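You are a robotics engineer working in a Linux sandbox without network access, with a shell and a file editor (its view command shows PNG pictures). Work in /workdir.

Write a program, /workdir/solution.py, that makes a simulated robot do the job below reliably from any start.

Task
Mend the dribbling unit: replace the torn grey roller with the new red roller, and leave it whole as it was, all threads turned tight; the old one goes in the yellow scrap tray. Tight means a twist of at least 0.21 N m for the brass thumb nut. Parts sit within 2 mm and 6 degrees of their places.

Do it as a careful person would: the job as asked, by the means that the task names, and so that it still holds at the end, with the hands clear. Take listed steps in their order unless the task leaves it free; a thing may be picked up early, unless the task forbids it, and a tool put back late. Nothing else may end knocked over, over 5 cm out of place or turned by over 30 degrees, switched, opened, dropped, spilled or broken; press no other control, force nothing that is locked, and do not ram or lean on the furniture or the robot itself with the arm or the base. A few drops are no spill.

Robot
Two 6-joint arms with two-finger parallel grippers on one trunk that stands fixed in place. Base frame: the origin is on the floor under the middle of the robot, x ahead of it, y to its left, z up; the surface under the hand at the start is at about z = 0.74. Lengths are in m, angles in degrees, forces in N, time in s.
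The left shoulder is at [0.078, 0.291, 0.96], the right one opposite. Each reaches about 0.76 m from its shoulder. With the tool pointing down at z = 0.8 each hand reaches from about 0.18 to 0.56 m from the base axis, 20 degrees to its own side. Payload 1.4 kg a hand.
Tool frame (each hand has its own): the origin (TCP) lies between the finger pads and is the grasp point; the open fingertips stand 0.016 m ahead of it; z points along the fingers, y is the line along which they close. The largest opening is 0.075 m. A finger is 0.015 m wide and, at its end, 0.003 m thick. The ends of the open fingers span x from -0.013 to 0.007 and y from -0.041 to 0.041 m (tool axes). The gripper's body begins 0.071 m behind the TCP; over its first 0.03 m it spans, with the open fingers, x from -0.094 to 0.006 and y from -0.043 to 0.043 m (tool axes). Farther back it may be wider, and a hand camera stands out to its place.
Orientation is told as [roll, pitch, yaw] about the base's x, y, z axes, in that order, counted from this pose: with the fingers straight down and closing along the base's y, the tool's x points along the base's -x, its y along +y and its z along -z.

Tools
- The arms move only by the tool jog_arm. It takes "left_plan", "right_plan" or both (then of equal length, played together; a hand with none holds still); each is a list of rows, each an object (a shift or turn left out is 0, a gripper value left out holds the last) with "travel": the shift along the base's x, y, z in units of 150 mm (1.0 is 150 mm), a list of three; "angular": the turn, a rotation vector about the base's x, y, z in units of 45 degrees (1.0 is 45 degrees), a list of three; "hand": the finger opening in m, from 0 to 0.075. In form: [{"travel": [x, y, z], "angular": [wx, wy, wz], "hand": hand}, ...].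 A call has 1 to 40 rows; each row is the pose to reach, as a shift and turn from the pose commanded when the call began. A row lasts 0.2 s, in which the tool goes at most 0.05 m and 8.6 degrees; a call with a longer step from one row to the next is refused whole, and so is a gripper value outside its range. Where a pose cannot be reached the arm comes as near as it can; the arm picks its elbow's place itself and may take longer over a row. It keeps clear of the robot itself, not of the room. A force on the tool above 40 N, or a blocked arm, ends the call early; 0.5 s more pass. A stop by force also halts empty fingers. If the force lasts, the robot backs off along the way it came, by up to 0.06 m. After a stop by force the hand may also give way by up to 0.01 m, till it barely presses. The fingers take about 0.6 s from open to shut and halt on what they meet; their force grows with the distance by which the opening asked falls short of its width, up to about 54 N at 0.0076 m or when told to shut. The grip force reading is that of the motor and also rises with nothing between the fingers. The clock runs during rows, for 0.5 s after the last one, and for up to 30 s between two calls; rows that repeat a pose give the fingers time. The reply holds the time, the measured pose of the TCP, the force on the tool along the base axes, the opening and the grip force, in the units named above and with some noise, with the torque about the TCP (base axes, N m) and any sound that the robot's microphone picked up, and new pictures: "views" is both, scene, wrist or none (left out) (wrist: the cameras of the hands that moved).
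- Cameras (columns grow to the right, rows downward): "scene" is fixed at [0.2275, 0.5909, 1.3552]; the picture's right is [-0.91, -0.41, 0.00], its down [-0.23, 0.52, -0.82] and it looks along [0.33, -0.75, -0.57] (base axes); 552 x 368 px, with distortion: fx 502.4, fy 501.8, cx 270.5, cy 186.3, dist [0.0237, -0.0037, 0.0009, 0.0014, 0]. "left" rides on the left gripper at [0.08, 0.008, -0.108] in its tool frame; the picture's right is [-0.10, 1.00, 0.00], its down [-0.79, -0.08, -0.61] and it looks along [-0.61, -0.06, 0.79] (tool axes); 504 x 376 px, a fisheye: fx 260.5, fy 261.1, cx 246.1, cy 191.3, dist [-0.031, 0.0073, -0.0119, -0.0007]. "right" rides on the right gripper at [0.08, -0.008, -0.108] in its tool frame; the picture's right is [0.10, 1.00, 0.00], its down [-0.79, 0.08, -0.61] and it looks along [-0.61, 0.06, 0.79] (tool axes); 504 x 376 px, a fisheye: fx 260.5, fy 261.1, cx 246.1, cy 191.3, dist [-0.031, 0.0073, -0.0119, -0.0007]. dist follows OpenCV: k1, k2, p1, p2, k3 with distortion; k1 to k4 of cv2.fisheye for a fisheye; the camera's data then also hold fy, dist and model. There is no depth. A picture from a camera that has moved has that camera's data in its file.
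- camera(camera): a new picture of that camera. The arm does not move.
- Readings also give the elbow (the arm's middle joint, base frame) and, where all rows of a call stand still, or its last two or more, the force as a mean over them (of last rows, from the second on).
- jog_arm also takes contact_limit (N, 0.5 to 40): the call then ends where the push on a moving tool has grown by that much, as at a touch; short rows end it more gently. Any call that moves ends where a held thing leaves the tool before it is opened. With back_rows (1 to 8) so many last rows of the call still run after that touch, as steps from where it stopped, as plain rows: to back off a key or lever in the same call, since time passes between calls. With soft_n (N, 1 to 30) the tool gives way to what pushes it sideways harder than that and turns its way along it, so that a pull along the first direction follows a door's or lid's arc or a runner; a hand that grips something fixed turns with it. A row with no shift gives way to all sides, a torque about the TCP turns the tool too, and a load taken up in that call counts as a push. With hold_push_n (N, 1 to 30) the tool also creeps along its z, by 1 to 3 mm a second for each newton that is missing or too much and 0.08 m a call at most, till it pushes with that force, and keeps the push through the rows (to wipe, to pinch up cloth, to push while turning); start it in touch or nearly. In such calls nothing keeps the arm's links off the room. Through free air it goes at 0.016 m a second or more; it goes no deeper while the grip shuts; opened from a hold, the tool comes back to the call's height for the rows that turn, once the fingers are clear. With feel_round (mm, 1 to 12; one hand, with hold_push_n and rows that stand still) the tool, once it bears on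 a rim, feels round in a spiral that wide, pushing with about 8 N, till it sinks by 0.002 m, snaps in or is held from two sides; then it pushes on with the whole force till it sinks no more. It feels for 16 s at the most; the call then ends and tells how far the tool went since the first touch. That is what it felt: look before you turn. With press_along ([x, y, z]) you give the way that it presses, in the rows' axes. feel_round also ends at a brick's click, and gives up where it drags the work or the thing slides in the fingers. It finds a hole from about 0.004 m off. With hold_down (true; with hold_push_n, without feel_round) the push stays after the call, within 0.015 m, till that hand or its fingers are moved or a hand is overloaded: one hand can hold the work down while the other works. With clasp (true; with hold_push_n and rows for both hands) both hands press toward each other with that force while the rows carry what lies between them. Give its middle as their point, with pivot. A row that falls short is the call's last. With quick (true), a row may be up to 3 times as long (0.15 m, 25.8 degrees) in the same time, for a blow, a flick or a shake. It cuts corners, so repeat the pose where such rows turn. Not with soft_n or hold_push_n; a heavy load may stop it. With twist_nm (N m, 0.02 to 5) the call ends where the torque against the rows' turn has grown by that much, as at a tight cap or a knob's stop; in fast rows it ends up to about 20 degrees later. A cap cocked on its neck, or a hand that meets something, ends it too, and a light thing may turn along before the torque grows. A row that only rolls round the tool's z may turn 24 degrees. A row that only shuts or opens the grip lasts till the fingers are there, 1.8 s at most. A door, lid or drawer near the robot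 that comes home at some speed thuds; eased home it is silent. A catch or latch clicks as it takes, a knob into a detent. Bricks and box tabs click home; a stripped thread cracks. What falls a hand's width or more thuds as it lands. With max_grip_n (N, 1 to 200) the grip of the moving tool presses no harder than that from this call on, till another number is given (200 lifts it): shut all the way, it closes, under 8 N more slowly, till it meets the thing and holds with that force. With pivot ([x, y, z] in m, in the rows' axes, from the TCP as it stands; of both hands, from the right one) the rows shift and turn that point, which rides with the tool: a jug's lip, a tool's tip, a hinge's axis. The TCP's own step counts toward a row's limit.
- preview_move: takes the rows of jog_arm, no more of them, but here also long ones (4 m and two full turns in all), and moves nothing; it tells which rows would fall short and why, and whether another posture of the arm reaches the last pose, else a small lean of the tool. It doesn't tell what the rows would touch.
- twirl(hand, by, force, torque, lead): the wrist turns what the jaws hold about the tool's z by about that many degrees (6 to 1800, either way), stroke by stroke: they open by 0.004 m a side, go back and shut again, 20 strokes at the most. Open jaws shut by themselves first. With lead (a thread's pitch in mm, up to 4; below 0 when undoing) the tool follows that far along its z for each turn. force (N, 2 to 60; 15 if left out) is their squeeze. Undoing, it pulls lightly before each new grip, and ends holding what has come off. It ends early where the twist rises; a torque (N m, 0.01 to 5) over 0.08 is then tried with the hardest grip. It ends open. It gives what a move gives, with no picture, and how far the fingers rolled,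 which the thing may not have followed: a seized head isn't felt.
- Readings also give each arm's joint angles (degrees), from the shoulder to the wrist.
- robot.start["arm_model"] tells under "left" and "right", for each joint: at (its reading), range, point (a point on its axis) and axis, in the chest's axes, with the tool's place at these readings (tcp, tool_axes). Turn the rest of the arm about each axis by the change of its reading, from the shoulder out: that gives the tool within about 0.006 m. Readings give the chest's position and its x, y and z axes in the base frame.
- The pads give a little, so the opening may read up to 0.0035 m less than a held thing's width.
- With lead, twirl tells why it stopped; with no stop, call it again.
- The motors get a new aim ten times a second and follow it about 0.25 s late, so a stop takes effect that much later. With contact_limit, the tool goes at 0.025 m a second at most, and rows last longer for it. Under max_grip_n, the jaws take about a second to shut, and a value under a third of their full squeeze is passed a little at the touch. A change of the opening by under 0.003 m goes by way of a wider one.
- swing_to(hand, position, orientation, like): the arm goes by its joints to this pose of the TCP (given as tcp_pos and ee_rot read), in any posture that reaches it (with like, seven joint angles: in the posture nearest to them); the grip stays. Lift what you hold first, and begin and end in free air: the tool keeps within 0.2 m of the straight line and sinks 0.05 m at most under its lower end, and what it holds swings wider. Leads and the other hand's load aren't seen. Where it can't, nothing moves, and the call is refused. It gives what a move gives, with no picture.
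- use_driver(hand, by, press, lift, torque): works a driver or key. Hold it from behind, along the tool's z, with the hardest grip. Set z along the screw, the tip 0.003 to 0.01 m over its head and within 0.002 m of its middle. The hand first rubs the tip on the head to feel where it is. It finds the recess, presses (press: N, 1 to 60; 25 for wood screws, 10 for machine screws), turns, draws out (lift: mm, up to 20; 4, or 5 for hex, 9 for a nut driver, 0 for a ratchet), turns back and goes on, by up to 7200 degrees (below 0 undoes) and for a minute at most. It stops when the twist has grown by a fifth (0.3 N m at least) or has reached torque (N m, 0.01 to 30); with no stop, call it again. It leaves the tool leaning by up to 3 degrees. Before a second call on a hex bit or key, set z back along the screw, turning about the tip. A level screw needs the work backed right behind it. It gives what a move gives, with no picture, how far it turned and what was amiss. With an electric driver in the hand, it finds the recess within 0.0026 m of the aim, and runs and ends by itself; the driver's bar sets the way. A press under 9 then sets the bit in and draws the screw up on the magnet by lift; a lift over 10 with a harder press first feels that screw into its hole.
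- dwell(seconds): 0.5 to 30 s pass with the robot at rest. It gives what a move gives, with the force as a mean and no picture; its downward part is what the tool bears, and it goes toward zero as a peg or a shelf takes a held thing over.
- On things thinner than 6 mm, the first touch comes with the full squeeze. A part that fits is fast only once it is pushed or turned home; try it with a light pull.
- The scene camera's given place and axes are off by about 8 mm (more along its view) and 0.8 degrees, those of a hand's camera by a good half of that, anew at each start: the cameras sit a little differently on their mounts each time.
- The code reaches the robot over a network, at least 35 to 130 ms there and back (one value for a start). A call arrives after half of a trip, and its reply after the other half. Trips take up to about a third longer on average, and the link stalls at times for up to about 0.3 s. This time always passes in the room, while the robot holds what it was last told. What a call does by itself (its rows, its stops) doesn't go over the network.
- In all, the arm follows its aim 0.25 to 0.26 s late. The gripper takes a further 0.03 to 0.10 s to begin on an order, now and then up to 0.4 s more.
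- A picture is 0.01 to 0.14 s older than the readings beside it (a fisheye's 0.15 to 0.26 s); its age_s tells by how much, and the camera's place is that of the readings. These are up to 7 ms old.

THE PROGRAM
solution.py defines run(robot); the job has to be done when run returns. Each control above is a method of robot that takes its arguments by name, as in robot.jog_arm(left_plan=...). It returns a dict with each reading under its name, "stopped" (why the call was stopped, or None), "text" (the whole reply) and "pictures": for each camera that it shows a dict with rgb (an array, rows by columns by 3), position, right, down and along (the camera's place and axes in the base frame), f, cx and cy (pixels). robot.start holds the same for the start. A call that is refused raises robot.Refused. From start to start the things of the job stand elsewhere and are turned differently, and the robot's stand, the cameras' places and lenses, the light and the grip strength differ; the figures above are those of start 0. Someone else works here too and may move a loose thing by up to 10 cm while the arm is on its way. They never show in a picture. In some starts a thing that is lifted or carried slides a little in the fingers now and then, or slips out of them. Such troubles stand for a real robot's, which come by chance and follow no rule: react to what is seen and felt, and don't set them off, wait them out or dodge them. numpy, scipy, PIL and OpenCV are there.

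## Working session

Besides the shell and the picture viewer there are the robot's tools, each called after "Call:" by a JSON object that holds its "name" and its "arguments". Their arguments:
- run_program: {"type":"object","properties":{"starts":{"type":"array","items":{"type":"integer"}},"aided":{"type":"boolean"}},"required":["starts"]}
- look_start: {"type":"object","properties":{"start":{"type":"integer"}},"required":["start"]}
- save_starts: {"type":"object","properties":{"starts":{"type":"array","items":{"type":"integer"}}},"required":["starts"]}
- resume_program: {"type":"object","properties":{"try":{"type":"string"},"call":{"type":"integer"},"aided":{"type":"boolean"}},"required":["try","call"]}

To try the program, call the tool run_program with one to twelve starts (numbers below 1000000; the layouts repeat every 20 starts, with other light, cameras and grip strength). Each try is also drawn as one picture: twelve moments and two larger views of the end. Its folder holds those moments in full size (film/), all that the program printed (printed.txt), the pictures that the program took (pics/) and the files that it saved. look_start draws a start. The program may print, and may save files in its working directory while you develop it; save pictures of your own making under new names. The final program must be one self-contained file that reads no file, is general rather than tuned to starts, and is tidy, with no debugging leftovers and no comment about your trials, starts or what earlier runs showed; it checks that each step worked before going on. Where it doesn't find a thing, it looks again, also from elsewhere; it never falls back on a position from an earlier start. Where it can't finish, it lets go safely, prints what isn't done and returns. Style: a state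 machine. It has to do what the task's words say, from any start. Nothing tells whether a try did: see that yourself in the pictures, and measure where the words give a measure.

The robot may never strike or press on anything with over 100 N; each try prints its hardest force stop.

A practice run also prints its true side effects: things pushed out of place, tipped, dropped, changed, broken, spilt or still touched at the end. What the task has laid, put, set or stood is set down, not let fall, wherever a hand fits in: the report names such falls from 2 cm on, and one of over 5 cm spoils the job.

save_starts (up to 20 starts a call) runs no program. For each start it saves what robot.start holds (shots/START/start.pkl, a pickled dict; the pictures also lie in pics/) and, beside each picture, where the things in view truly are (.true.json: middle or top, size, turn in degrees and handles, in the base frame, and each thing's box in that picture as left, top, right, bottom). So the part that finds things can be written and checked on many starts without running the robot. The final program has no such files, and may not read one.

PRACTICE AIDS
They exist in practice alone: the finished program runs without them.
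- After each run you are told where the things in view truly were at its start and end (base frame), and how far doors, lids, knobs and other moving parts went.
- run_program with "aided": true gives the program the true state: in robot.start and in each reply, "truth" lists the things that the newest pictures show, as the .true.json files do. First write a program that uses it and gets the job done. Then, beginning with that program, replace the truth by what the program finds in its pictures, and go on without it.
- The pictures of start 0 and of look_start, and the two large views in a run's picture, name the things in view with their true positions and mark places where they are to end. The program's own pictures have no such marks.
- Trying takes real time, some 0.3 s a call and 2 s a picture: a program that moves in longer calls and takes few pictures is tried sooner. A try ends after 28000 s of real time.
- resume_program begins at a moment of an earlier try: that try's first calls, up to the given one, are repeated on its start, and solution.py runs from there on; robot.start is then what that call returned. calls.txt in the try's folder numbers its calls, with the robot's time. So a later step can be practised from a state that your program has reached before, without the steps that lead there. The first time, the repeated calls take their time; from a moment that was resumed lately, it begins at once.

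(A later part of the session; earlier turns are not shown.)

```bash
cd /workdir; cat src/f_find.py src/g_bench.py
```

```text
# ----------------------------------------------------------------------------------- finding

def alike(colour):
    """The colours of the models that the picture does not tell from this one."""
    return (STEEL, DARK, GREY, WHITE, HOLE, FINGER) if colour == GREY else (colour,)


def covered(view, scene, colours=range(STEEL, FINGER + 1)):
    """Which pixels the scene's faces of some colours cover or nearly cover."""
    height, width = view.light.shape
    pixels = np.mgrid[:height:4, :width:4][::-1].reshape(2, -1).T + 1.5
    hit = np.isin(cast(view.local(scene), view.rays(pixels))[1], colours).reshape(-1, len(range(0, width, 4)))
    return ndimage.binary_dilation(hit).repeat(4, axis=0).repeat(4, axis=1)[:height, :width]


def window(view, pixels, share):
    """A grid over some pixels and a margin round them."""
    size = np.ptp(pixels, axis=0).max()
    low = np.maximum(pixels.min(axis=0) - share * size - 3, 0).astype(int)
    high = np.maximum(np.minimum(pixels.max(axis=0) + share * size + 3, view.light.shape[::-1]).astype(int), low)
    stride = 1 + int(size * (1 + 2 * share) / 70)
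    return np.mgrid[low[0]:high[0]:stride, low[1]:high[1]:stride].reshape(2, -1).T


def overlap(view, colour, moving, others):
    """How well the picture's patches of a colour and some shapes' faces of it cover each other."""
    pixels = window(view, view.project(np.vstack([apply(frame, shape.points) for shape, frame in moving])), 0.25)
    (depth, colours), (hider, behind) = (cast(view.local(things), view.rays(pixels)) for things in (moving, others))
    seen, expected = view.coloured(colour)[pixels[:, 1], pixels[:, 0]], colours == colour
    excused = ~expected & (np.isin(behind, alike(colour)) | (colour == GREY))
    counts = (hider >= depth) & ~excused & (view.valid[pixels[:, 1], pixels[:, 0]] > 0.5)
    return (counts & seen & expected).sum() / max((counts & (seen | expected)).sum(), 20)


def patches(view, colour, others):
    """The pixels of each patch of a colour that the known things do not account for."""
    known = covered(view, others, alike(colour)) | (colour == GREY and view.bare_table(shaded=True))
    mask = ndimage.binary_opening(view.coloured(colour) & ~known, np.ones((2, 2)))
    labels, count = ndimage.label(ndimage.binary_dilation(mask, np.ones((3, 3))))
    groups = [np.argwhere((labels == label) & mask)[:, ::-1] for label in range(1, count + 1)]
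    return [pixels for pixels in groups if len(pixels) >= 40]


def refit(view, colour, pieces, frame, others, basis, reaches):
    """Fits a thing from a guess of its pose; gives how sure the fit is, and the pose."""
    fit = Fit(view, placed(pieces, frame), others, basis, apply(frame, pieces[0][0].middle), reaches)
    frame = fit.motion @ frame
    return fit.match * overlap(view, colour, placed(pieces, frame), others), frame


def alone(kind):
    return [(kind.shape, np.eye(4))]


def surest(fits):
    return max(fits, key=lambda pair: pair[0], default=(0.0, None))


def recognise(view, kind, others, pieces=None):
    """Finds a thing that stands on the table from the patches of its colour; gives how sure, and its pose."""
    pieces, fits = pieces or alone(kind), []
    for pixels in patches(view, kind.colour, others):
        points = view.on_level(pixels, TABLE_Z + kind.top)[:, :2] / MM
        middle, sides, angle = cv2.minAreaRect(points.astype(np.float32))
        if 0.65 < max(sides) * MM / kind.length < 1.55 and norm(vec(*middle) - view.camera[:2, 3]) < 0.5:
            for half in (0, 180):
                guess = upright(vec(*middle, 0) + Z * (TABLE_Z + kind.rest), angle + half + 90 * (sides[0] > sides[1]))
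                if overlap(view, kind.colour, placed(pieces, guess), others) > 0.3:
                    fits.append(refit(view, kind.colour, pieces, guess, others, freedom((8, 8, 6), (2, 2, 7)), (20, 10, 5, 3)))
    return surest(fits)


def clearance(shape, frame, scene):
    """How far a shape stays from the table and the scene; below zero where it reaches into them."""
    points = apply(frame, shape.points[::3])
    return min(points[:, 2].min() - TABLE_Z, distance_to(scene, points).min())


def leads(view, kind, scene, others):
    """The patches that could be a thing, each with the point behind it on the table or the scene."""
    eye = view.camera[:3, 3]
    for pixels in patches(view, kind.colour, others):
        rays = view.rays(pixels)
        toward = unit_vector(rays.mean(axis=0))
        reach = min(cast(view.local(scene), toward[None])[0][0], norm(view.on_level(view.pixels(toward), TABLE_Z) - eye))
        if reach < 0.5 and 0.3 < 2 * reach * np.linalg.norm(rays - toward, axis=1).max() / kind.length < 1.9:
            yield pixels, apply(view.camera, toward * reach)


def explanations(view, kind, pixels, point, others):
    """Poses, in any attitude, in which a thing near a point would show as this patch; each with its worth."""
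    grid, mask = window(view, pixels, 0.4), np.zeros(view.light.shape, bool)
    mask[pixels[:, 1], pixels[:, 0]] = True
    seen, rays = mask[grid[:, 1], grid[:, 0]], view.rays(grid)
    hider, start = cast(view.local(others), rays)[0], apply(inverse(view.camera), point)
    for attitude in kind.tumbles if seen.sum() > 10 else ():
        middle = start - 20 * MM * unit_vector(start)
        for _ in range(3):
            frame = pose(apply(view.camera, middle)) @ attitude @ pose(-kind.shape.middle)
            depth, colours = cast(view.local([(kind.shape, frame)]), rays)
            shown = (colours == kind.colour) & (depth < hider + 2 * MM)
            scale = np.sqrt(shown.sum() / seen.sum())
            if not 0.4 < scale < 2:
                break
            direction = unit_vector(middle) + unit_vector(start) - unit_vector(rays[shown].mean(axis=0))
            middle = unit_vector(direction) * min(norm(middle) * scale ** 0.7, norm(start) + 8 * MM)
        else:
            away = abs(clearance(kind.shape, frame, others))
            yield (shown & seen).sum() / (shown | seen).sum() - 10 * max(away - 5 * MM, 0), frame


def distinct(kind, guesses, count):
    """The best few of some rated poses that differ from each other."""
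    def features(frame):
        return frame[:3, :3] if kind.axis is None else frame[:3, :3] @ kind.axis
    chosen = []
    for _, frame in sorted(guesses, key=lambda pair: -pair[0]):
        if len(chosen) < count and all(norm(features(frame) - features(other)) > 0.45
                                       or norm((frame - other)[:3, 3]) > 0.03 for other in chosen):
            chosen.append(frame)
    return chosen


def cross_check(kind, frame, first, second, scene):
    """Fits a guess to one view, then to another; gives how sure that is, less if it floats or sinks, and the pose."""
    sure, frame = refit(first[0], kind.colour, alone(kind), frame, first[1], freedom([7] * 3, [12] * 3), (24, 12, 6, 3, 3))
    if sure < 0.8 * SURE or clearance(kind.shape, frame, scene) < -7 * MM:
        return 0.0, frame
    again, frame = refit(second[0], kind.colour, alone(kind), frame, second[1], freedom([2] * 3, [3] * 3), (8, 4, 3))
    return np.sqrt(sure * again) * np.interp(abs(clearance(kind.shape, frame, scene)), vec(2, 6), (1, 0.75)), frame


def settled(shape, frame, scene):
    """The pose in which a shape that sinks straight down meets the table or the scene."""
    while clearance(shape, frame, scene) > 1 * MM:
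        frame = shifted(frame, -Z * clearance(shape, frame, scene))
    return frame


class Table:
    """A map of the table top: where it was seen bare, and how high unknown things may stand."""
    CELL, CORNER, SIZE = 4 * MM, np.array([0.12, -0.7, TABLE_Z]), (190, 350)

    def __init__(self):
        self.cells = self.CORNER + self.CELL * np.dstack([*np.indices(self.SIZE), np.zeros(self.SIZE)])
        self.bare, self.taken, self.room, self.height = np.zeros((4, *self.SIZE))

    def add(self, view, scene, shaded=False):
        pixels = view.project(self.cells)
        distance = np.linalg.norm(self.cells - view.camera[:3, 3], axis=2)
        weight = (sample(view.valid * ~covered(view, scene), pixels) > 0.99) * (distance < 0.6) / distance ** 2
        bare = sample(view.bare_table(shaded).astype(np.float32), pixels)
        self.bare += weight * bare
        self.taken += weight * (1 - bare)
        clutter = ndimage.binary_opening(self.taken > 0.7 * self.bare, np.ones((3, 3)))
        self.room = ndimage.distance_transform_edt((self.bare > 0) & ~clutter) * self.CELL
        self.height = clutter * 10 * MM + 1.4 * self.CELL * ndimage.distance_transform_edt(clutter)

    def at(self, layer, points):
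        index = np.clip(np.rint((points - self.CORNER)[..., :2] / self.CELL), 0, np.array(self.SIZE) - 1).astype(int)
        return layer[index[..., 0], index[..., 1]]


# ------------------------------------------------------------------------ looking and moving

# Poses for the left hand, mirrored for the right: x, y, z in mm, yaw and lean in degrees.
PARK, PLAIN_VIEW = (240, 360, 970, 0, 5), (240, 360, 900, 0, -5)
LOOKOUTS = [(440, 250, 970, 0, 25), (440, 50, 970, -15, 25), (340, 170, 960, 0, 8), (360, 60, 970, -15, 8),
            (400, 380, 950, 15, 20), (500, 170, 930, 0, 30), (280, 80, 930, -20, 0)]
HOVER = 45 * MM
SURE = 0.25


def station(hand, x, y, z, yaw, lean):
    return tool_at(vec(x, y * hand.side, z), yaw * hand.side, lean)


class Bench:
    """What is known of the things on the table, and how the hands look and move among them."""

    def __init__(self, robot):
        self.hands = [Hand(robot, "left"), Hand(robot, "right")]
        self.table, self.unit = Table(), None
        self.nuts = [Part("brass thumb nut", NUT_KIND, seat) for seat in NUT_SEATS.values()]
        self.bridge = Part("blue clamp bridge", BRIDGE_KIND, BRIDGE_SEAT)
        self.old = Part("torn grey roller", OLD_KIND, ROLLER_SEAT)
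        self.new = Part("new red roller", NEW_KIND, ROLLER_SEAT)
        self.tray = Part("yellow scrap tray", TRAY_KIND)
        self.parts = self.nuts + [self.bridge, self.old, self.new, self.tray]
        self.hand, self.held, self.grasp, self.hold = self.hands[0], None, None, None
        self.mishaps, self.random = [], np.random.default_rng(0)

    def scene(self, *without):
        """The unit and the parts whose places are known, but for the held one."""
        parts = [part for part in self.parts if not part.lost and part not in (self.held, *without)]
        return ([] if self.unit is None else [(RIG, self.unit)]) + [(part.kind.shape, part.frame) for part in parts]

    def in_view(self, *without):
        """The scene as the working hand's camera sees it: with the fingers and what they hold."""
        carried = [] if self.held in (None, *without) else [(self.held.kind.shape, self.hand.pose @ self.hold)]
        return self.scene(*without) + self.hand.own() + carried

    def clearances(self, centres, radii, scene):
        """How far each ball stays from the table and the scene, and from unknown things."""
        above = centres[:, 2] - TABLE_Z - radii
        known = np.minimum(above + 2 * MM, distance_to(scene, centres) - radii) if scene else above
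        return known, above - self.table.at(self.table.height, centres)

    def use(self, hand):
        """Makes way for the other hand, if that is the one to work next."""
        if hand is not self.hand:
            self.park()
            self.hand = hand

    def park(self):
        self.travel(station(self.hand, *PARK))

    def travel(self, goal, opening=None):
        """Goes up, over and down to a pose, no higher than the things on the way call for."""
        hand, start = self.hand, self.hand.goal
        centres, radii, _ = hand_spheres(round(max(hand.opening, opening or 0), 3))
        if self.held:
            load = apply(self.hold, self.held.kind.shape.points[::5])
            centres, radii = np.vstack([centres, load]), np.r_[radii, np.zeros(len(load))]
        for level in np.arange(min(start[2, 3], goal[2, 3]), 1.0, 0.012):
            try:
                up = hand.line(shifted(start, Z * max(level - start[2, 3], 0)))
                over = hand.line(shifted(goal, Z * max(level - goal[2, 3], 0)), up[-1])
                down = hand.line(goal, over[-1])
            except Trouble:
                break
            swept = np.vstack([apply(hand.pose_at(angles), centres) for angles in hand.rows(over, 0.012, 0.5) + over[:1]])
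            known, unknown = self.clearances(swept, np.resize(radii, len(swept)), self.scene())
            if known.min() > 15 * MM and (unknown.min() > 5 * MM or level > TABLE_Z + 0.13):
                legs = [hand.rows(leg, step) for leg, step in ((up, 0.015), (over, 0.028), (down, 0.012))]
                return hand.play([row for leg in legs for row in leg + leg[-1:]], opening)
        raise Trouble(f"the {hand.name} hand has no clear way to {goal[:3, 3].round(3)}")

    def look(self, needs_unit=False):
        """Takes a picture and, if the unit shows in it, learns from that where the hand truly is."""
        hand = self.hand
        view, tool = hand.look(), hand.pose
        fixed = [part for part in self.parts if part.seated and part is not self.held]
        unit = [(RIG, self.unit)] + [(part.kind.shape, part.frame) for part in fixed]
        for shift, degrees, reaches in ((4, 1.5, (16, 8, 4, 3)), (8, 3, (40, 24, 12, 6, 3, 3)))[:1 + needs_unit]:
            fit = Fit(view, unit, self.in_view(*fixed)[1:], freedom([shift] * 3, [degrees] * 3), tool[:3, 3], reaches)
            if fit.match > 0.38 and fit.count > 80:
                hand.learn(inverse(fit.motion) @ tool)
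                view.camera = hand.pose @ hand.mount
                return view
        if needs_unit:
            raise Trouble("the unit does not show where it should")
        return view

    def sight(self, view, part, shifts, turns, reaches=(20, 10, 5, 3)):
        """Brings a part's pose up to date from a picture; false if it should show near its place and does not."""
        others = self.in_view(part)
        sure, frame = refit(view, part.kind.colour, alone(part.kind), part.frame, others, freedom(shifts, turns), reaches)
        if sure > SURE:
            part.frame = frame
        return sure > SURE or view.visible(apply(part.frame, part.kind.shape.points), others).mean() < 0.3

    def calibrate(self):
        for hand in self.hands:
            hand.move(station(hand, *PARK), opening=0.075)
        for hand in self.hands:
            for shift in (vec(0, 0, 0), vec(40, 0, -20), vec(0, -60 * hand.side, 0), vec(60, 60 * hand.side, 0)):
                hand.move(shifted(station(hand, *PLAIN_VIEW), shift))
                if hand.calibrate(hand.look()):
                    break
            else:
                raise Trouble(f"the {hand.name} camera does not show the fingertips")
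            hand.move(station(hand, *PARK))

    def register(self, view):
        """Finds the whole unit in a picture, with no guess, and learns the hand's pose from it."""
        hand, tool = self.hand, self.hand.pose
        sure, seen = recognise(view, UNIT_KIND, hand.own(), WHOLE_UNIT)
        if sure < 0.3:
            return
        if self.unit is None:
            level = nudged(seen, np.r_[0, 0, 0, np.cross(seen[:3, 2], Z)], tool[:3, 3])
            self.unit = upright([*level[:2, 3], TABLE_Z], yaw_of(level))
            for part in self.nuts + [self.bridge, self.old]:
                part.frame, part.lost, part.seated = self.unit @ part.seat, False, True
        hand.learn(self.unit @ inverse(seen) @ tool)
        view.camera = hand.pose @ hand.mount

    def spot(self, view, part, to_beat=0.0):
        """Looks for a part that stands on the table; tells what the sighting is worth, near ones most."""
        sure, frame = recognise(view, part.kind, self.in_view(part))
        if sure < SURE:
            return 0.0
        ray = frame[:3, 3] - view.camera[:3, 3]
        if sure / norm(ray) > to_beat:
            part.lies_at(upright(frame[:3, 3] + ray * (TABLE_Z + part.kind.rest - frame[2, 3]) / ray[2], yaw_of(frame)))
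        return sure / norm(ray)

    def survey(self):
        """Finds the unit, the new roller and the tray, and maps the table around them."""
        views, best = [], {self.new: 0.0, self.tray: 0.0}
        for lookouts in (LOOKOUTS[:3], LOOKOUTS[3:]):
            for hand, lookout in itertools.product(self.hands, lookouts):
                self.use(hand)
                self.travel(station(hand, *lookout))
                view = hand.look()
                self.register(view)
                if hand.sightings:
                    views.append((view, hand.own()))
                    best = {part: max(worth, self.spot(view, part, worth)) for part, worth in best.items()}
            if all(hand.sightings for hand in self.hands) and all(best.values()):
                for view, fingers_then in views:
                    self.table.add(view, self.scene() + fingers_then)
                return
        missing = [part.name for part in best if part.lost] if all(hand.sightings for hand in self.hands) else ["unit"]
        raise Trouble("not found: " + ", ".join(missing))

    def search(self, part):
        """Looks for a lost part from here, then from each hand's lookouts, and follows up what shows."""
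        last, examined = settled(part.kind.shape, part.frame, self.scene())[:3, 3], []
        hands = sorted(self.hands, key=lambda hand: hand is not self.hand)
        for hand, lookout in [(self.hand, None), *itertools.product(hands, LOOKOUTS)]:
            if lookout:
                self.use(hand)
                self.travel(station(hand, *lookout), 0.075)
            view = self.look()
            if part is self.tray:
                if self.spot(view, part):
                    return
                continue
            points = [point for _, point in leads(view, part.kind, self.scene(), self.in_view())]
            points = [point for point in points if all(norm(point - other) > 0.025 for other in examined)]
            points = sorted(points, key=lambda point: norm(point - last))[:2]
            if lookout is None:
                points.insert(0 if part.kind.colour == GREY else 2, last)
            for point in points:
                examined.append(point)
                if self.examine(part, point):
                    return
        raise Trouble(f"the {part.name} is nowhere to be seen")

    def viewpoints(self, point):
        """The hand, and two poses of it, to see a point from two sides; no poses if no hand gets there."""
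        above, aim = np.r_[point[:2], max(point[2] + 0.085, TABLE_Z + 0.11)], point + 10 * MM * Z
        centres, radii, _ = hand_spheres(0.075)
        yaws, pairs = np.arange(-105, 106, 15) + self.random.uniform(-7, 7), []
        for hand, (lean, back, worth) in itertools.product(self.hands, ((22, 0, 1), (38, 0.04, 0.7), (2, -0.01, 0.5))):
            tools, rated = [shifted(tool_at(above, yaw, lean), -back * spun(Z, yaw)[:3, 0]) for yaw in yaws], {}
            for index, (tool, ease) in enumerate(zip(tools, hand.ease(tools))):
                eye = (tool @ hand.mount)[:3, 3]
                hidden = cast(placed(self.scene(), pose(-eye)), unit_vector(aim - eye)[None])[0][0] < norm(aim - eye) - 12 * MM
                if ease > 4 and self.clearances(apply(tool, centres), radii, [])[1].min() > 0:
                    rated[index] = min(ease, 25) * worth * (0.3 if hidden else 1) * (1 if hand is self.hand else 0.7)
            pairs += [(min(rated[first], rated[second]) * min(second - first, 4), hand, [tools[first], tools[second]])
                      for first, second in itertools.combinations(rated, 2) if 2 <= second - first <= 5]
        return max(pairs, key=lambda pair: pair[0], default=(0, None, []))[1:]

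    def look_closely(self, point):
        """Two views of a point from different sides, each with the fingers as they stood."""
        hand, tools = self.viewpoints(point)
        sights = []
        for tool in tools:
            self.use(hand)
            self.travel(tool, 0.075)
            sights.append((self.look(), hand.own()))
        return sights

    def verify(self, part, sights):
        """Checks that a part shows where it belongs; if not, it counts as loose or lost from now on."""
        home = self.unit @ part.seat if part.seated else part.frame
        slack = 1.5 if part.seated else 6
        fits = [refit(view, part.kind.colour, alone(part.kind), home, self.scene(part) + own,
                      freedom([slack] * 3, [slack] * 3), (12, 6, 3, 3)) for view, own in sights]
        frames = [frame for sure, frame in fits if sure > SURE]
        if not frames:
            part.lose()
            raise Trouble(f"the {part.name} is not where it was left")
        if not part.seated or min(norm((frame - home)[:3, 3]) for frame in frames) > part.kind.play:
            self.found(part, frames[0])

    def found(self, part, frame):
        """Takes in where a part was seen, and whether that is in its seat."""
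        kind, seat = part.kind, self.unit @ part.seat
        seat = shifted(seat, Z * np.clip((frame - seat)[2, 3], 0, kind.thread))
        askew = norm((frame - seat)[:3, :3] @ (np.eye(3) if kind.axis is None else kind.axis))
        part.seated = norm((frame - seat)[:3, 3]) < kind.play and askew < (0.2 if kind.thread else 0.05)
        part.tight = False
        part.lies_at(seat if part.seated else frame)

    def verify_unit(self):
        sights = self.look_closely(self.unit[:3, 3] + 50 * MM * Z)
        for part in self.parts:
            if part.seated:
                self.verify(part, sights)

    def examine(self, part, point):
        """Looks at a point closely, and finds a part near it however it lies."""
        kind, scene = part.kind, self.scene()
        sights = [(view, scene + own) for view, own in self.look_closely(point)]
        seeds = [seed for seed in (settled(kind.shape, part.frame, scene), self.unit @ part.seat) if norm(seed[:3, 3] - point) < 0.1]
        fits = []
        for first, second in itertools.permutations(sights):
            guesses = [guess for pixels, near in leads(first[0], kind, scene, first[1]) if norm(near - point) < 0.1
                       for guess in explanations(first[0], kind, pixels, near, first[1])]
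            fits += [cross_check(kind, frame, first, second, scene) for frame in distinct(kind, guesses, 7) + seeds]
        if surest(fits)[0] > 0:
            fits += [cross_check(kind, surest(fits)[1] @ twin, *pair, scene)
                     for twin in kind.twins for pair in itertools.permutations(sights)]
        sure, frame = surest(fits)
        if sure > (SURE if kind.colour == GREY else 0.31):
            self.found(part, frame)
        return not part.lost
```

```bash
cd /workdir; cat src/h_carry.py
```

```text
# ---------------------------------------------------------------------------------- carrying

def turned(part, frames):
    """These poses of a part, each in all the turns that leave the part the same."""
    return [frame @ spin for frame in frames for spin in part.kind.turns]


class Porter(Bench):
    """Chooses grasps and free spots, picks parts up and puts them down."""

    def merit(self, hand, part, frames, grasps):
        """How comfortably a hand holds a part, by grasp and pose, and gets there; minus infinity where it cannot."""
        frames = np.reshape(frames, (-1, 4, 4))
        tools = frames @ np.reshape([grasp.tool for grasp in grasps], (-1, 1, 4, 4))
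        values = np.full(tools.shape[:2], -np.inf)
        pairs = np.argwhere((tools[..., 2, 2] < -0.62) & (np.abs(tools[..., 2, 1]) < 0.45))
        ways = np.reshape([grasps[row].way_out(frames[column]) for row, column in pairs], (-1, 3))
        ends = np.array([tools[tuple(pairs.T)]] * 2)
        ends[1, :, :3, 3] += HOVER * ways + 20 * MM * Z
        scene = self.scene(part)
        for (row, column), way, ease in zip(pairs, ways, hand.ease(ends).min(axis=0) - 4 if len(pairs) else ()):
            if ease > 0:
                room, drawback = self.room_for(part, frames[column], grasps[row], way, scene)
                values[row, column] = min(room, ease, 16) - drawback
        return values

    def room_for(self, part, frame, grasp, way, scene):
        """The room that the hand and a part have on their way from a pose, and what else speaks against it."""
        (centres, radii, tips), tool = hand_spheres(grasp.opening), frame @ grasp.tool
        path = np.r_[np.outer(vec(0, 7, 14, 22, 32, 45), way), HOVER * way + np.outer(vec(20, 45), Z)]
        for shifts in (path[:1], path):
            swept = (apply(tool, centres) + shifts[:, None]).reshape(-1, 3)
            known, unknown = (values.reshape(len(shifts), -1) / MM
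                              for values in self.clearances(swept, np.tile(radii, len(shifts)), scene))
            least = min(5 * known[:, tips].min(), 1.5 * (known[:, ~tips].min() - 3))
            if least <= 0:
                return -np.inf, 0
        carried = (apply(frame, part.kind.shape.points[::4]) + path[2:5, None]).reshape(-1, 3)
        if distance_to(scene, carried).min() < -2 * MM or distance_to([(part.kind.shape, frame)], swept).min() < 0.5 * MM:
            return -np.inf, 0
        return least, (grasp.cost + 0.4 * np.clip(8 - unknown[0, ~tips].min(), 0, 40) + 12 * abs(tool[2, 1])
                       + 8 * sum(gap(tool, other) < 0.025 for other in self.mishaps))

    def merits(self, part, grasps, frames, wanted=True):
        """Merit by hand, grasp and pose; of the hands' grasps only the wanted ones are rated."""
        table = np.full((len(self.hands), len(grasps), len(frames)), -np.inf)
        for hand, rated, marks in zip(self.hands, table, np.broadcast_to(wanted, table.shape[:2])):
            rated[marks] = self.merit(hand, part, frames, list(itertools.compress(grasps, marks)))
        return table

    def parking(self, part, rolls=(0,)):
        """Poses for a part on bare table, clear of everything, as near to the unit as may be."""
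        shape, scene = part.kind.shape, self.scene(part)
        grid = np.array([(x, y, 0) for x in np.arange(-0.21, 0.04, 0.015) for y in np.arange(-0.3, 0.31, 0.015)])
        grid = self.unit[:3, 3] + grid[np.argsort(np.linalg.norm(grid + 0.05 * X, axis=1))]
        spots = []
        for yaw in part.kind.yaws if rolls == (0,) else range(0, 360, 30):
            points = grid[:, None] + apply(spun(Z, yaw), shape.points[::4] * [1, 1, 0])
            things = distance_to(scene, (points + 5 * MM * Z).reshape(-1, 3)).reshape(len(grid), -1)
            free = grid[(self.table.at(self.table.room, points).min(axis=1) > 16 * MM) & (things.min(axis=1) > 32 * MM)]
            for _ in range(5 if rolls == (0,) else 3):
                if len(free):
                    for roll in rolls:
                        attitude = spun(Z, yaw) @ spun(Y, roll)
                        spots.append(shifted(attitude, free[0] - Z * apply(attitude, shape.points)[:, 2].min()))
                    free = free[np.linalg.norm(free - free[0], axis=1) > 0.06]
        return spots

    def detour(self, part, taking, leaving):
        """Merit, by hand, grasp and free spot, of stopping there for another grasp; and the spots."""
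        spots = self.parking(part)
        wanted = [np.isfinite(table) & (table >= np.sort(table, axis=None)[-3]) for table in (taking, leaving)]
        between = self.merits(part, part.kind.grasps, turned(part, spots), wanted[0] | wanted[1])
        between = between.reshape(*taking.shape, len(spots), len(part.kind.turns)).max(axis=3)
        onward = np.minimum(between, leaving[..., None]).max(axis=(0, 1))
        return np.minimum(np.minimum(between, taking[..., None]), onward), spots

    def carry(self, part, places):
        """Takes a part to one of some places, or a step nearer to where a grasp gets it there."""
        grasps, sources = part.kind.grasps, turned(part, [part.frame])
        start = self.merits(part, grasps, sources)
        taking, leaving = start.max(axis=2), self.merits(part, grasps, turned(part, places)).max(axis=2, initial=-np.inf)
        values, by_spot = np.minimum(taking, leaving), None
        if values.max() < 3 and np.isfinite(taking.max()):
            table, spots = self.detour(part, taking, leaving)
            if table.max(initial=-np.inf) > values.max() + 4:
                values, by_spot = table.max(axis=2), table
        if not np.isfinite(values.max()):
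            return self.rescue(part)
        best = self.take(part, grasps, sources, start, values)
        self.put(places if by_spot is None else [spot for spot, value in zip(spots, by_spot[best]) if value > values[best] - 2])

    def rescue(self, part):
        """Takes an awkwardly lying part as it can be had, and sets it down as near to upright as it gets."""
        grasps, sources = part.kind.rescues, turned(part, [part.frame])
        start = self.merits(part, grasps, sources)
        taking = start.max(axis=2)
        for rolls in part.kind.stands:
            places = turned(part, self.parking(part, rolls))
            values = np.minimum(taking, self.merits(part, grasps, places, np.isfinite(taking)).max(axis=2, initial=-np.inf))
            if np.isfinite(values.max()):
                self.take(part, grasps, sources, start, values)
                return self.set_down()
        raise Trouble(f"no hand can take the {part.name} as it lies")

    def take(self, part, grasps, sources, start, values):
        """Picks a part up with the hand and the grasp of most value, and tells which they are."""
        best = np.unravel_index(np.argmax(values + [[hand is self.hand] for hand in self.hands]), values.shape)
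        self.use(self.hands[best[0]])
        part.frame = sources[start[best].argmax()]
        self.pick(part, grasps[best[1]])
        return best

    def pick(self, part, grasp):
        hand, way = self.hand, grasp.way_out(part.frame)
        self.travel(shifted(part.frame @ grasp.tool, way * HOVER), grasp.opening)
        for height, slack in ((18 * MM, 5), (0, 2)):
            view, planned = self.look(part.seated), part.frame
            shifts, turns = ((0.5, 0.5, 0.5), (0.3, 0.3, 0.3)) if part.seated else ((slack, slack, slack / 2), (0.8, 0.8, slack))
            if not self.sight(view, part, shifts, turns) or gap(part.frame, planned) > 0.025:
                part.lose()
                raise Trouble(f"the {part.name} is no longer where it was seen")
            if part is self.new and height:
                self.check_gear(view)
            self.mishaps.append(part.frame @ grasp.tool)
            hand.creep(shifted(part.frame @ grasp.tool, way * height))
            self.mishaps.pop()
        hand.grip(grasp.width - 9 * MM)
        part.frame = part.frame @ spun(Z, grasp.askew)
        self.lift(part, grasp, 30 * MM)

    def check_gear(self, view):
        """Makes sure at which end the new roller has its gear."""
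        part, basis = self.new, freedom((2, 2, 2), (1, 1, 2))
        (kept, _), (swapped, frame) = (refit(view, RED, alone(part.kind), part.frame @ spun(Z, half), self.in_view(part),
                                             basis, (7, 3, 3)) for half in (0, 180))
        if swapped > kept:
            part.lies_at(frame)
            raise Trouble("the new roller lies the other way round")

    def lift(self, part, grasp, height):
        """Lifts the part that the fingers have shut on, and sees how it sits in them."""
        hand = self.hand
        self.held, self.grasp, self.hold, part.seated = part, grasp, inverse(hand.pose) @ part.frame, False
        self.feel_hold()
        hand.move(shifted(hand.goal, grasp.way_out(part.frame) * height), 0.008)
        self.see_hold(self.look())

    def holds(self):
        return self.held is not None and abs(self.hand.opening - self.grasp.width + 1 * MM) < 4 * MM

    def feel_hold(self):
        if not self.holds():
            raise Trouble(f"the fingers do not hold the {self.held.name}")

    def see_hold(self, view, needed=False):
        """Brings up to date how the held part sits between the fingers."""
        self.feel_hold()
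        part, tool = self.held, self.hand.pose
        for basis, reaches in ((freedom((1.5, 1, 1.5), (1, 3, 1), tool), (10, 5, 3, 3)),
                               (freedom((5, 1, 5), (2, 12, 2), tool), (40, 20, 10, 5, 3, 3))):
            sure, frame = refit(view, part.kind.colour, alone(part.kind), tool @ self.hold, self.in_view(part), basis, reaches)
            if sure > 0.33:
                self.hold = inverse(tool) @ frame
                return
        if needed:
            raise Trouble(f"the {part.name} does not show between the fingers")

    def choose(self, places):
        """The best of some places for the held part, as it sits in the fingers now; None if none will do."""
        frames, grasp, here = turned(self.held, places), replace(self.grasp, tool=inverse(self.hold)), self.hand.goal
        values = self.merit(self.hand, self.held, frames, [grasp])[0] - [gap(frame @ grasp.tool, here) / 0.03 for frame in frames]
        return frames[values.argmax()] if np.isfinite(values).any() else None

    def set_down(self):
        """Puts the held part on a free spot, upright if the hand can."""
        for rolls in self.held.kind.stands:
            places = self.parking(self.held, rolls)
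            if self.choose(places) is not None:
                return self.put(places)
        raise Trouble(f"there is no free spot for the {self.held.name}")

    def put(self, places):
        """Sets the held part down in its seat, in the tray or on the table."""
        part, hand, place = self.held, self.hand, self.choose(places)
        if place is None:
            raise Trouble(f"the {part.name} does not get to its place as it is held")
        seating = norm((self.unit @ part.seat - place)[:3, 3]) < 10 * MM
        heights = part.kind.hovers if seating else (35 * MM, 10 * MM)
        self.travel(shifted(place, Z * heights[0]) @ inverse(self.hold))
        view = self.look(seating)
        self.see_hold(view, seating)
        if not seating:
            place = self.confirm(view, place)
        for _ in range(3 if seating else 1):
            for height in heights[1:]:
                hand.creep(shifted(place, Z * height) @ inverse(self.hold))
                self.see_hold(self.look(seating), seating)
            if seating:
                self.align(place, heights[-1])
            if self.lower(place, seating):
                return self.release(place, seating)
        raise Trouble(f"the {part.name} does not go down into its place")

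    def confirm(self, view, place):
        """Sees that the tray, or the bare table, is still under a place; gives the place as it is now."""
        tray, part = self.tray, self.held
        if self.in_tray(place):
            within = inverse(tray.frame) @ place
            if not self.sight(view, tray, (6, 6, 3), (1, 1, 4), (30, 14, 7, 3)):
                tray.lose()
                raise Trouble("the tray is no longer where it was seen")
            return tray.frame @ within
        self.table.add(view, self.in_view(), shaded=True)
        if self.table.at(self.table.room, apply(place, part.kind.shape.points)).min() < 6 * MM:
            raise Trouble(f"something lies where the {part.name} was to go")
        return place

    def in_tray(self, frame):
        return not self.tray.lost and (np.abs(inverse(self.tray.frame) @ frame)[:3, 3] < vec(50, 75, 30)).all()

    def miss(self, place):
        """How far the held part is from a place, along the table and upward."""
        frame, ends = self.hand.pose @ self.hold, np.outer([-0.4, 0.4], Y) * self.held.kind.length
        errors = apply(frame, ends) - apply(place, ends)
        return np.linalg.norm(errors[:, :2], axis=1).max(), errors[:, 2].mean()

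    def align(self, place, height):
        for _ in range(3):
            if self.miss(place)[0] < 1 * MM:
                return
            self.hand.rise(6 * MM)
            self.hand.creep(shifted(place, Z * height) @ inverse(self.hold))
            self.see_hold(self.look(True), True)

    def lower(self, place, seating):
        """Lets the held part sink, feeling for the way in where it catches on a rim; tells whether it is down."""
        hand = self.hand
        try:
            hand.press(int(self.miss(place)[1] / (2 * MM)) + 4)
            for options in ({}, {"feel_round": 3}, {})[:3 if seating else 1]:
                if self.miss(place)[1] > 3 * MM:
                    hand.press(5 if options else min(int(self.miss(place)[1] / (2 * MM)) + 3, 20), **options)
        finally:
            hand.rest()
        self.feel_hold()
        return self.miss(place)[1] < (3.5 if seating else 8) * MM

    def release(self, place, seating):
        part, hand = self.held, self.hand
        hand.grip(self.grasp.width + 11 * MM)
        self.held, part.frame = None, place if seating else hand.pose @ self.hold
        hand.move(shifted(hand.goal, self.grasp.way_out(place) * 30 * MM), 0.008)
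        if not self.sight(self.look(seating), part, (2, 2, 2), (4, 4, 3), (14, 7, 3, 3)):
            part.lose()
            raise Trouble(f"the {part.name} is not where it was put")
        if seating and norm((part.frame - place)[:3, 3]) > part.kind.play:
            raise Trouble(f"the {part.name} does not sit in its seat")
        part.seated = seating
        part.lies_at(place if seating else part.frame)

    def let_go(self):
        """As a last resort, lowers what is held till it bears on something and opens the fingers."""
        if self.held:
            self.hand.press(39)
            self.hand.rest()
            self.hand.grip(self.grasp.opening)
            self.held = None
            self.hand.rise(HOVER)
```

```bash
cd /workdir; cat src/i_job.py
```

```text
# -------------------------------------------------------------------------------- thumb nuts

PITCH, THREAD_TURNS = 1 * MM, 6
NUT_GRASP, NUT_OPEN, NUT_SHUT = on_nut(0), 38 * MM, 18 * MM
# Twists as read, in N m; the joints' friction may account for 0.12 of them.
FREE_TWIST, SLIP_TWIST, TIGHT_TWIST = 0.2, 0.35, 0.44


class Spanner:
    """Turns a thumb nut on its stud, stroke by stroke, with a hand that leans to reach it."""

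    def __init__(self, bench, nut):
        self.bench, self.nut, self.seat = bench, nut, bench.unit @ nut.seat
        windows = [(self.window(hand), hand) for hand in bench.hands]
        (self.low, self.high), self.hand = max(windows, key=lambda pair: np.ptp(pair[0]) + 25 * (pair[1] is bench.hand))
        if self.high - self.low < 30:
            raise Trouble("no hand has room to turn the thumb nut")

    @property
    def height(self):
        return self.nut.frame[2, 3] - self.seat[2, 3]

    def grasp(self, yaw, lift=0.0):
        return shifted(self.seat @ on_nut(yaw).tool, Z * (self.height + lift))

    def window(self, hand):
        """The widest range of yaws, 120 degrees at the most, in which a hand's joints are at ease."""
        yaws = np.arange(-110, 111, 5)
        eases = hand.ease([self.grasp(yaw) for yaw in yaws])
        ranges = [(end - start, eases[start:end + 1].min(), start, end)
                  for start in range(len(yaws)) for end in range(start, min(start + 25, len(yaws)))]
        _, _, start, end = max((entry for entry in ranges if entry[1] > 16), default=(0, 0, 0, 0))
        return yaws[start], yaws[end]

    def yaw(self):
        return yaw_of(inverse(self.seat) @ self.hand.pose)

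    def arc(self, start, end, lift=0.0):
        return [self.grasp(yaw, lift) for yaw in np.linspace(start, end, int(abs(end - start) / 5) + 2)]

    def approach(self, start, end):
        """Comes over the nut and sees where the hand truly is along the strokes to come."""
        bench, hand = self.bench, self.hand
        bench.use(hand)
        bench.travel(self.grasp(end, 35 * MM), NUT_OPEN)
        bench.look(True)
        for yaw in (end, (start + end) / 2, start):
            hand.play(hand.rows(hand.chain(self.arc(self.yaw(), yaw, 14 * MM))))
            bench.look(True)

    def take_hold(self, yaw):
        """Opens the fingers, swings back above the nut and grips it again."""
        hand = self.hand
        back = hand.chain(self.arc(self.yaw(), yaw, 12 * MM))
        down = hand.chain([self.grasp(yaw)], back[-1])
        hand.play([hand.target, back[1], back[1]] + hand.rows(back[1:], pace=1.2) + back[-1:] + hand.rows(down, 0.006), NUT_OPEN)
        hand.grip(NUT_SHUT)
        if abs(hand.opening - NUT_GRASP.width + 1 * MM) > 4 * MM or gap(hand.pose, hand.goal) > 8 * MM:
            raise Trouble("the fingers missed the thumb nut")

    def stroke(self, start, end, **options):
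        """One grip and turn; tells by how many turns it moved the nut, and whether it was stopped."""
        self.take_hold(start)
        before, stopped = self.yaw(), False
        try:
            self.hand.play(self.hand.rows(self.hand.chain(self.arc(start, end))), **options)
        except Stopped:
            stopped = True
        turns = (self.yaw() - before) / 360
        self.nut.frame = shifted(self.seat, Z * np.clip(self.height + turns * PITCH, 0, NUT_KIND.thread))
        return abs(turns), stopped

    def comes_off(self):
        """Pulls lightly at the gripped nut; a free one rises with the hand."""
        hand, before = self.hand, self.hand.pose[2, 3]
        try:
            hand.rise(11 * MM)
        except Stopped:
            return False
        free = hand.pose[2, 3] - before > 6 * MM and hand.opening > NUT_GRASP.width - 5 * MM
        if free:
            self.nut.frame = shifted(self.nut.frame, Z * (hand.pose[2, 3] - before))
        else:
            hand.rise(-11 * MM)
        return free

    def unscrew(self):
        """Turns the nut till it comes off the stud, and lifts it."""
        self.approach(self.low, self.high)
        turns, self.nut.tight = self.height / PITCH, False
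        while turns < THREAD_TURNS + 0.05:
            turns += max(self.stroke(self.low, self.high)[0], 0.1)
        for _ in range(3 * THREAD_TURNS):
            self.stroke(self.low, (self.low + 2 * self.high) / 3)
            if self.comes_off():
                return self.bench.lift(self.nut, NUT_GRASP, 18 * MM)
            self.stroke(self.low, self.high)
        raise Trouble("the thumb nut does not come off")

    def screw_on(self):
        """Runs the nut down till it bears on the bridge, and tightens it."""
        self.approach(self.high, self.low)
        turns = 0.0
        while turns < 2 * THREAD_TURNS:
            moved, stopped = self.stroke(self.high, self.low, twist_nm=0.2)
            turns += max(moved, 0.1)
            if stopped and self.tighten():
                self.hand.grip(NUT_OPEN)
                self.hand.rest()
                self.hand.rise(30 * MM)
                return
        raise Trouble("the thumb nut does not get tight")

    def tighten(self):
        """Tells whether the nut got tight: the twist reached its mark, or held till the fingers slipped."""
        peaks = []
        for start in self.high - np.array([8, 20, 33]):
            peaks.append(self.wring(start))
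            if not FREE_TWIST < peaks[-1] < TIGHT_TWIST:
                return peaks[-1] >= TIGHT_TWIST
        return sorted(peaks)[1] > SLIP_TWIST

    def wring(self, start):
        """Grips the nut and turns it on in small steps; gives the highest twist that lasted over two of them."""
        hand, twists, peak = self.hand, [0.0], 0.0
        self.take_hold(start)
        for yaw in np.arange(start - 3, max(start - 45, self.low), -3):
            hand.play(hand.chain([self.grasp(yaw)])[1:] * 2)
            twists.append(hand.torque[2])
            peak = max(peak, min(twists[-1], twists[-2] + 0.05))
            if peak >= TIGHT_TWIST or twists[-1] < peak - 0.2 or (peak < FREE_TWIST and start - yaw > 18):
                break
        return peak


# ------------------------------------------------------------------------- the state machine

State = Enum("State", "SURVEY REMOVE_NUT REMOVE_BRIDGE SCRAP_OLD FIT_NEW FIT_BRIDGE FIT_NUT INSPECT RECOVER GIVE_UP DONE")
TASKS = {State.SURVEY: "find the unit, the new roller and the tray", State.REMOVE_NUT: "take the thumb nuts off",
         State.REMOVE_BRIDGE: "take the bridge off", State.SCRAP_OLD: "put the torn roller in the tray",
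         State.FIT_NEW: "fit the new roller", State.FIT_BRIDGE: "put the bridge back",
         State.FIT_NUT: "screw the thumb nuts on tight", State.INSPECT: "look the unit over"}
TROUBLES, VISITS, INSPECTIONS = 8, 20, 3


class Job:
    """Each state's method does one step and gives the next state; trouble leads to RECOVER."""

    def __init__(self, robot):
        self.bench, self.setbacks = Porter(robot), (Trouble, robot.Refused)
        self.state = self.task = State.SURVEY
        self.troubles, self.visits, self.surveyed = Counter(), Counter(), False

    def run(self):
        while self.state is not State.DONE:
            self.step()

    def step(self):
        if self.state in TASKS:
            self.task = self.state
            self.visits[self.task] += 1
        if self.troubles[self.task] >= TROUBLES or self.visits[self.task] > VISITS:
            self.state = State.GIVE_UP
        try:
            self.state = getattr(self, self.state.name.lower())()
        except self.setbacks as trouble:
            print(f"Trying to {TASKS[self.task]}: {trouble}")
            self.troubles[self.task] += 1
            self.state = State.RECOVER

    def next_state(self):
        """What is to be done next, as things stand."""
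        bench = self.bench
        if not self.surveyed:
            return State.SURVEY
        scrapped = bench.in_tray(bench.old.frame)
        if not (bench.new.seated and bench.bridge.seated) and not all(nut.on_table for nut in bench.nuts):
            return State.REMOVE_NUT
        if not bench.new.seated and not bench.bridge.on_table:
            return State.REMOVE_BRIDGE
        steps = ((scrapped, State.SCRAP_OLD), (bench.new.seated, State.FIT_NEW), (bench.bridge.seated, State.FIT_BRIDGE),
                 (all(nut.tight for nut in bench.nuts), State.FIT_NUT))
        return next((state for done, state in steps if not done), State.INSPECT)

    def survey(self):
        self.bench.calibrate()
        self.bench.survey()
        self.surveyed = True
        return self.next_state()

    def remove_nut(self):
        bench = self.bench
        nut = min((nut for nut in bench.nuts if not nut.on_table), key=lambda nut: nut.seated)
        if nut.seated:
            Spanner(bench, nut).unscrew()
            bench.set_down()
        else:
            bench.carry(nut, bench.parking(nut))
        return self.next_state()

    def remove_bridge(self):
        bench = self.bench
        bench.carry(bench.bridge, bench.parking(bench.bridge))
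        return self.next_state()

    def scrap_old(self):
        bench = self.bench
        beds = [upright(vec(0, y, 17), yaw + half) for y in (-17, 17) for yaw in (-35, 0, 35) for half in (0, 180)]
        bench.carry(bench.old, [bench.tray.frame @ bed for bed in beds])
        return self.next_state()

    def fit(self, part):
        self.bench.carry(part, [shifted(self.bench.unit @ part.seat, Z * part.kind.thread)])
        return self.next_state()

    def fit_new(self):
        return self.fit(self.bench.new)

    def fit_bridge(self):
        return self.fit(self.bench.bridge)

    def fit_nut(self):
        nut = min((nut for nut in self.bench.nuts if not nut.tight), key=lambda nut: (nut.on_table, not nut.seated))
        if not nut.seated:
            return self.fit(nut)
        Spanner(self.bench, nut).screw_on()
        nut.tight = True
        return self.next_state()

    def inspect(self):
        """Measures each part's place in the unit, sees the torn roller in the tray, and takes the hands away."""
        bench = self.bench
        bench.verify_unit()
        try:
            bench.verify(bench.old, bench.look_closely(bench.old.frame[:3, 3]))
        except Trouble:
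            bench.tray.lose()
            raise
        if self.next_state() is not State.INSPECT:
            return self.next_state() if self.visits[State.INSPECT] < INSPECTIONS else State.GIVE_UP
        bench.park()
        print("The new roller is in, both thumb nuts are tight and the torn roller lies in the tray.")
        return State.DONE

    def recover(self):
        """Gets clear, sets down what is held, and finds again what was lost."""
        bench = self.bench
        self.get_clear()
        if bench.held:
            bench.see_hold(bench.look())
            bench.set_down()
        if self.surveyed:
            for part in reversed(bench.parts):
                if part.lost:
                    bench.search(part)
            if self.troubles[self.task] % 3 == 0:
                bench.verify_unit()
        return self.next_state()

    def get_clear(self):
        bench, hand = self.bench, self.bench.hand
        if not bench.holds():
            if bench.held:
                bench.held.frame = hand.pose @ bench.hold
                bench.held.lose()
                bench.held = None
            hand.grip(min(hand.opening + 12 * MM, 0.075))
        clear = shifted(hand.goal, Z * max(TABLE_Z + 0.115 - hand.goal[2, 3], 0))
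        try:
            hand.move(clear, 0.008)
        except Trouble:
            hand.move(shifted(clear, X * np.clip(0.42 - clear[0, 3], -25 * MM, 25 * MM)), 0.008)

    def give_up(self):
        """Lets go of what is held where it has something under it, takes the hands away and tells what is left."""
        bench = self.bench
        for action in (self.get_clear, lambda: bench.held and bench.set_down(), bench.let_go, bench.park):
            try:
                action()
            except self.setbacks as trouble:
                print(f"Letting go: {trouble}")
        print("Not done: " + "; ".join(task for state, task in TASKS.items() if state.value >= self.task.value))
        return State.DONE


def run(robot):
    Job(robot).run()
```

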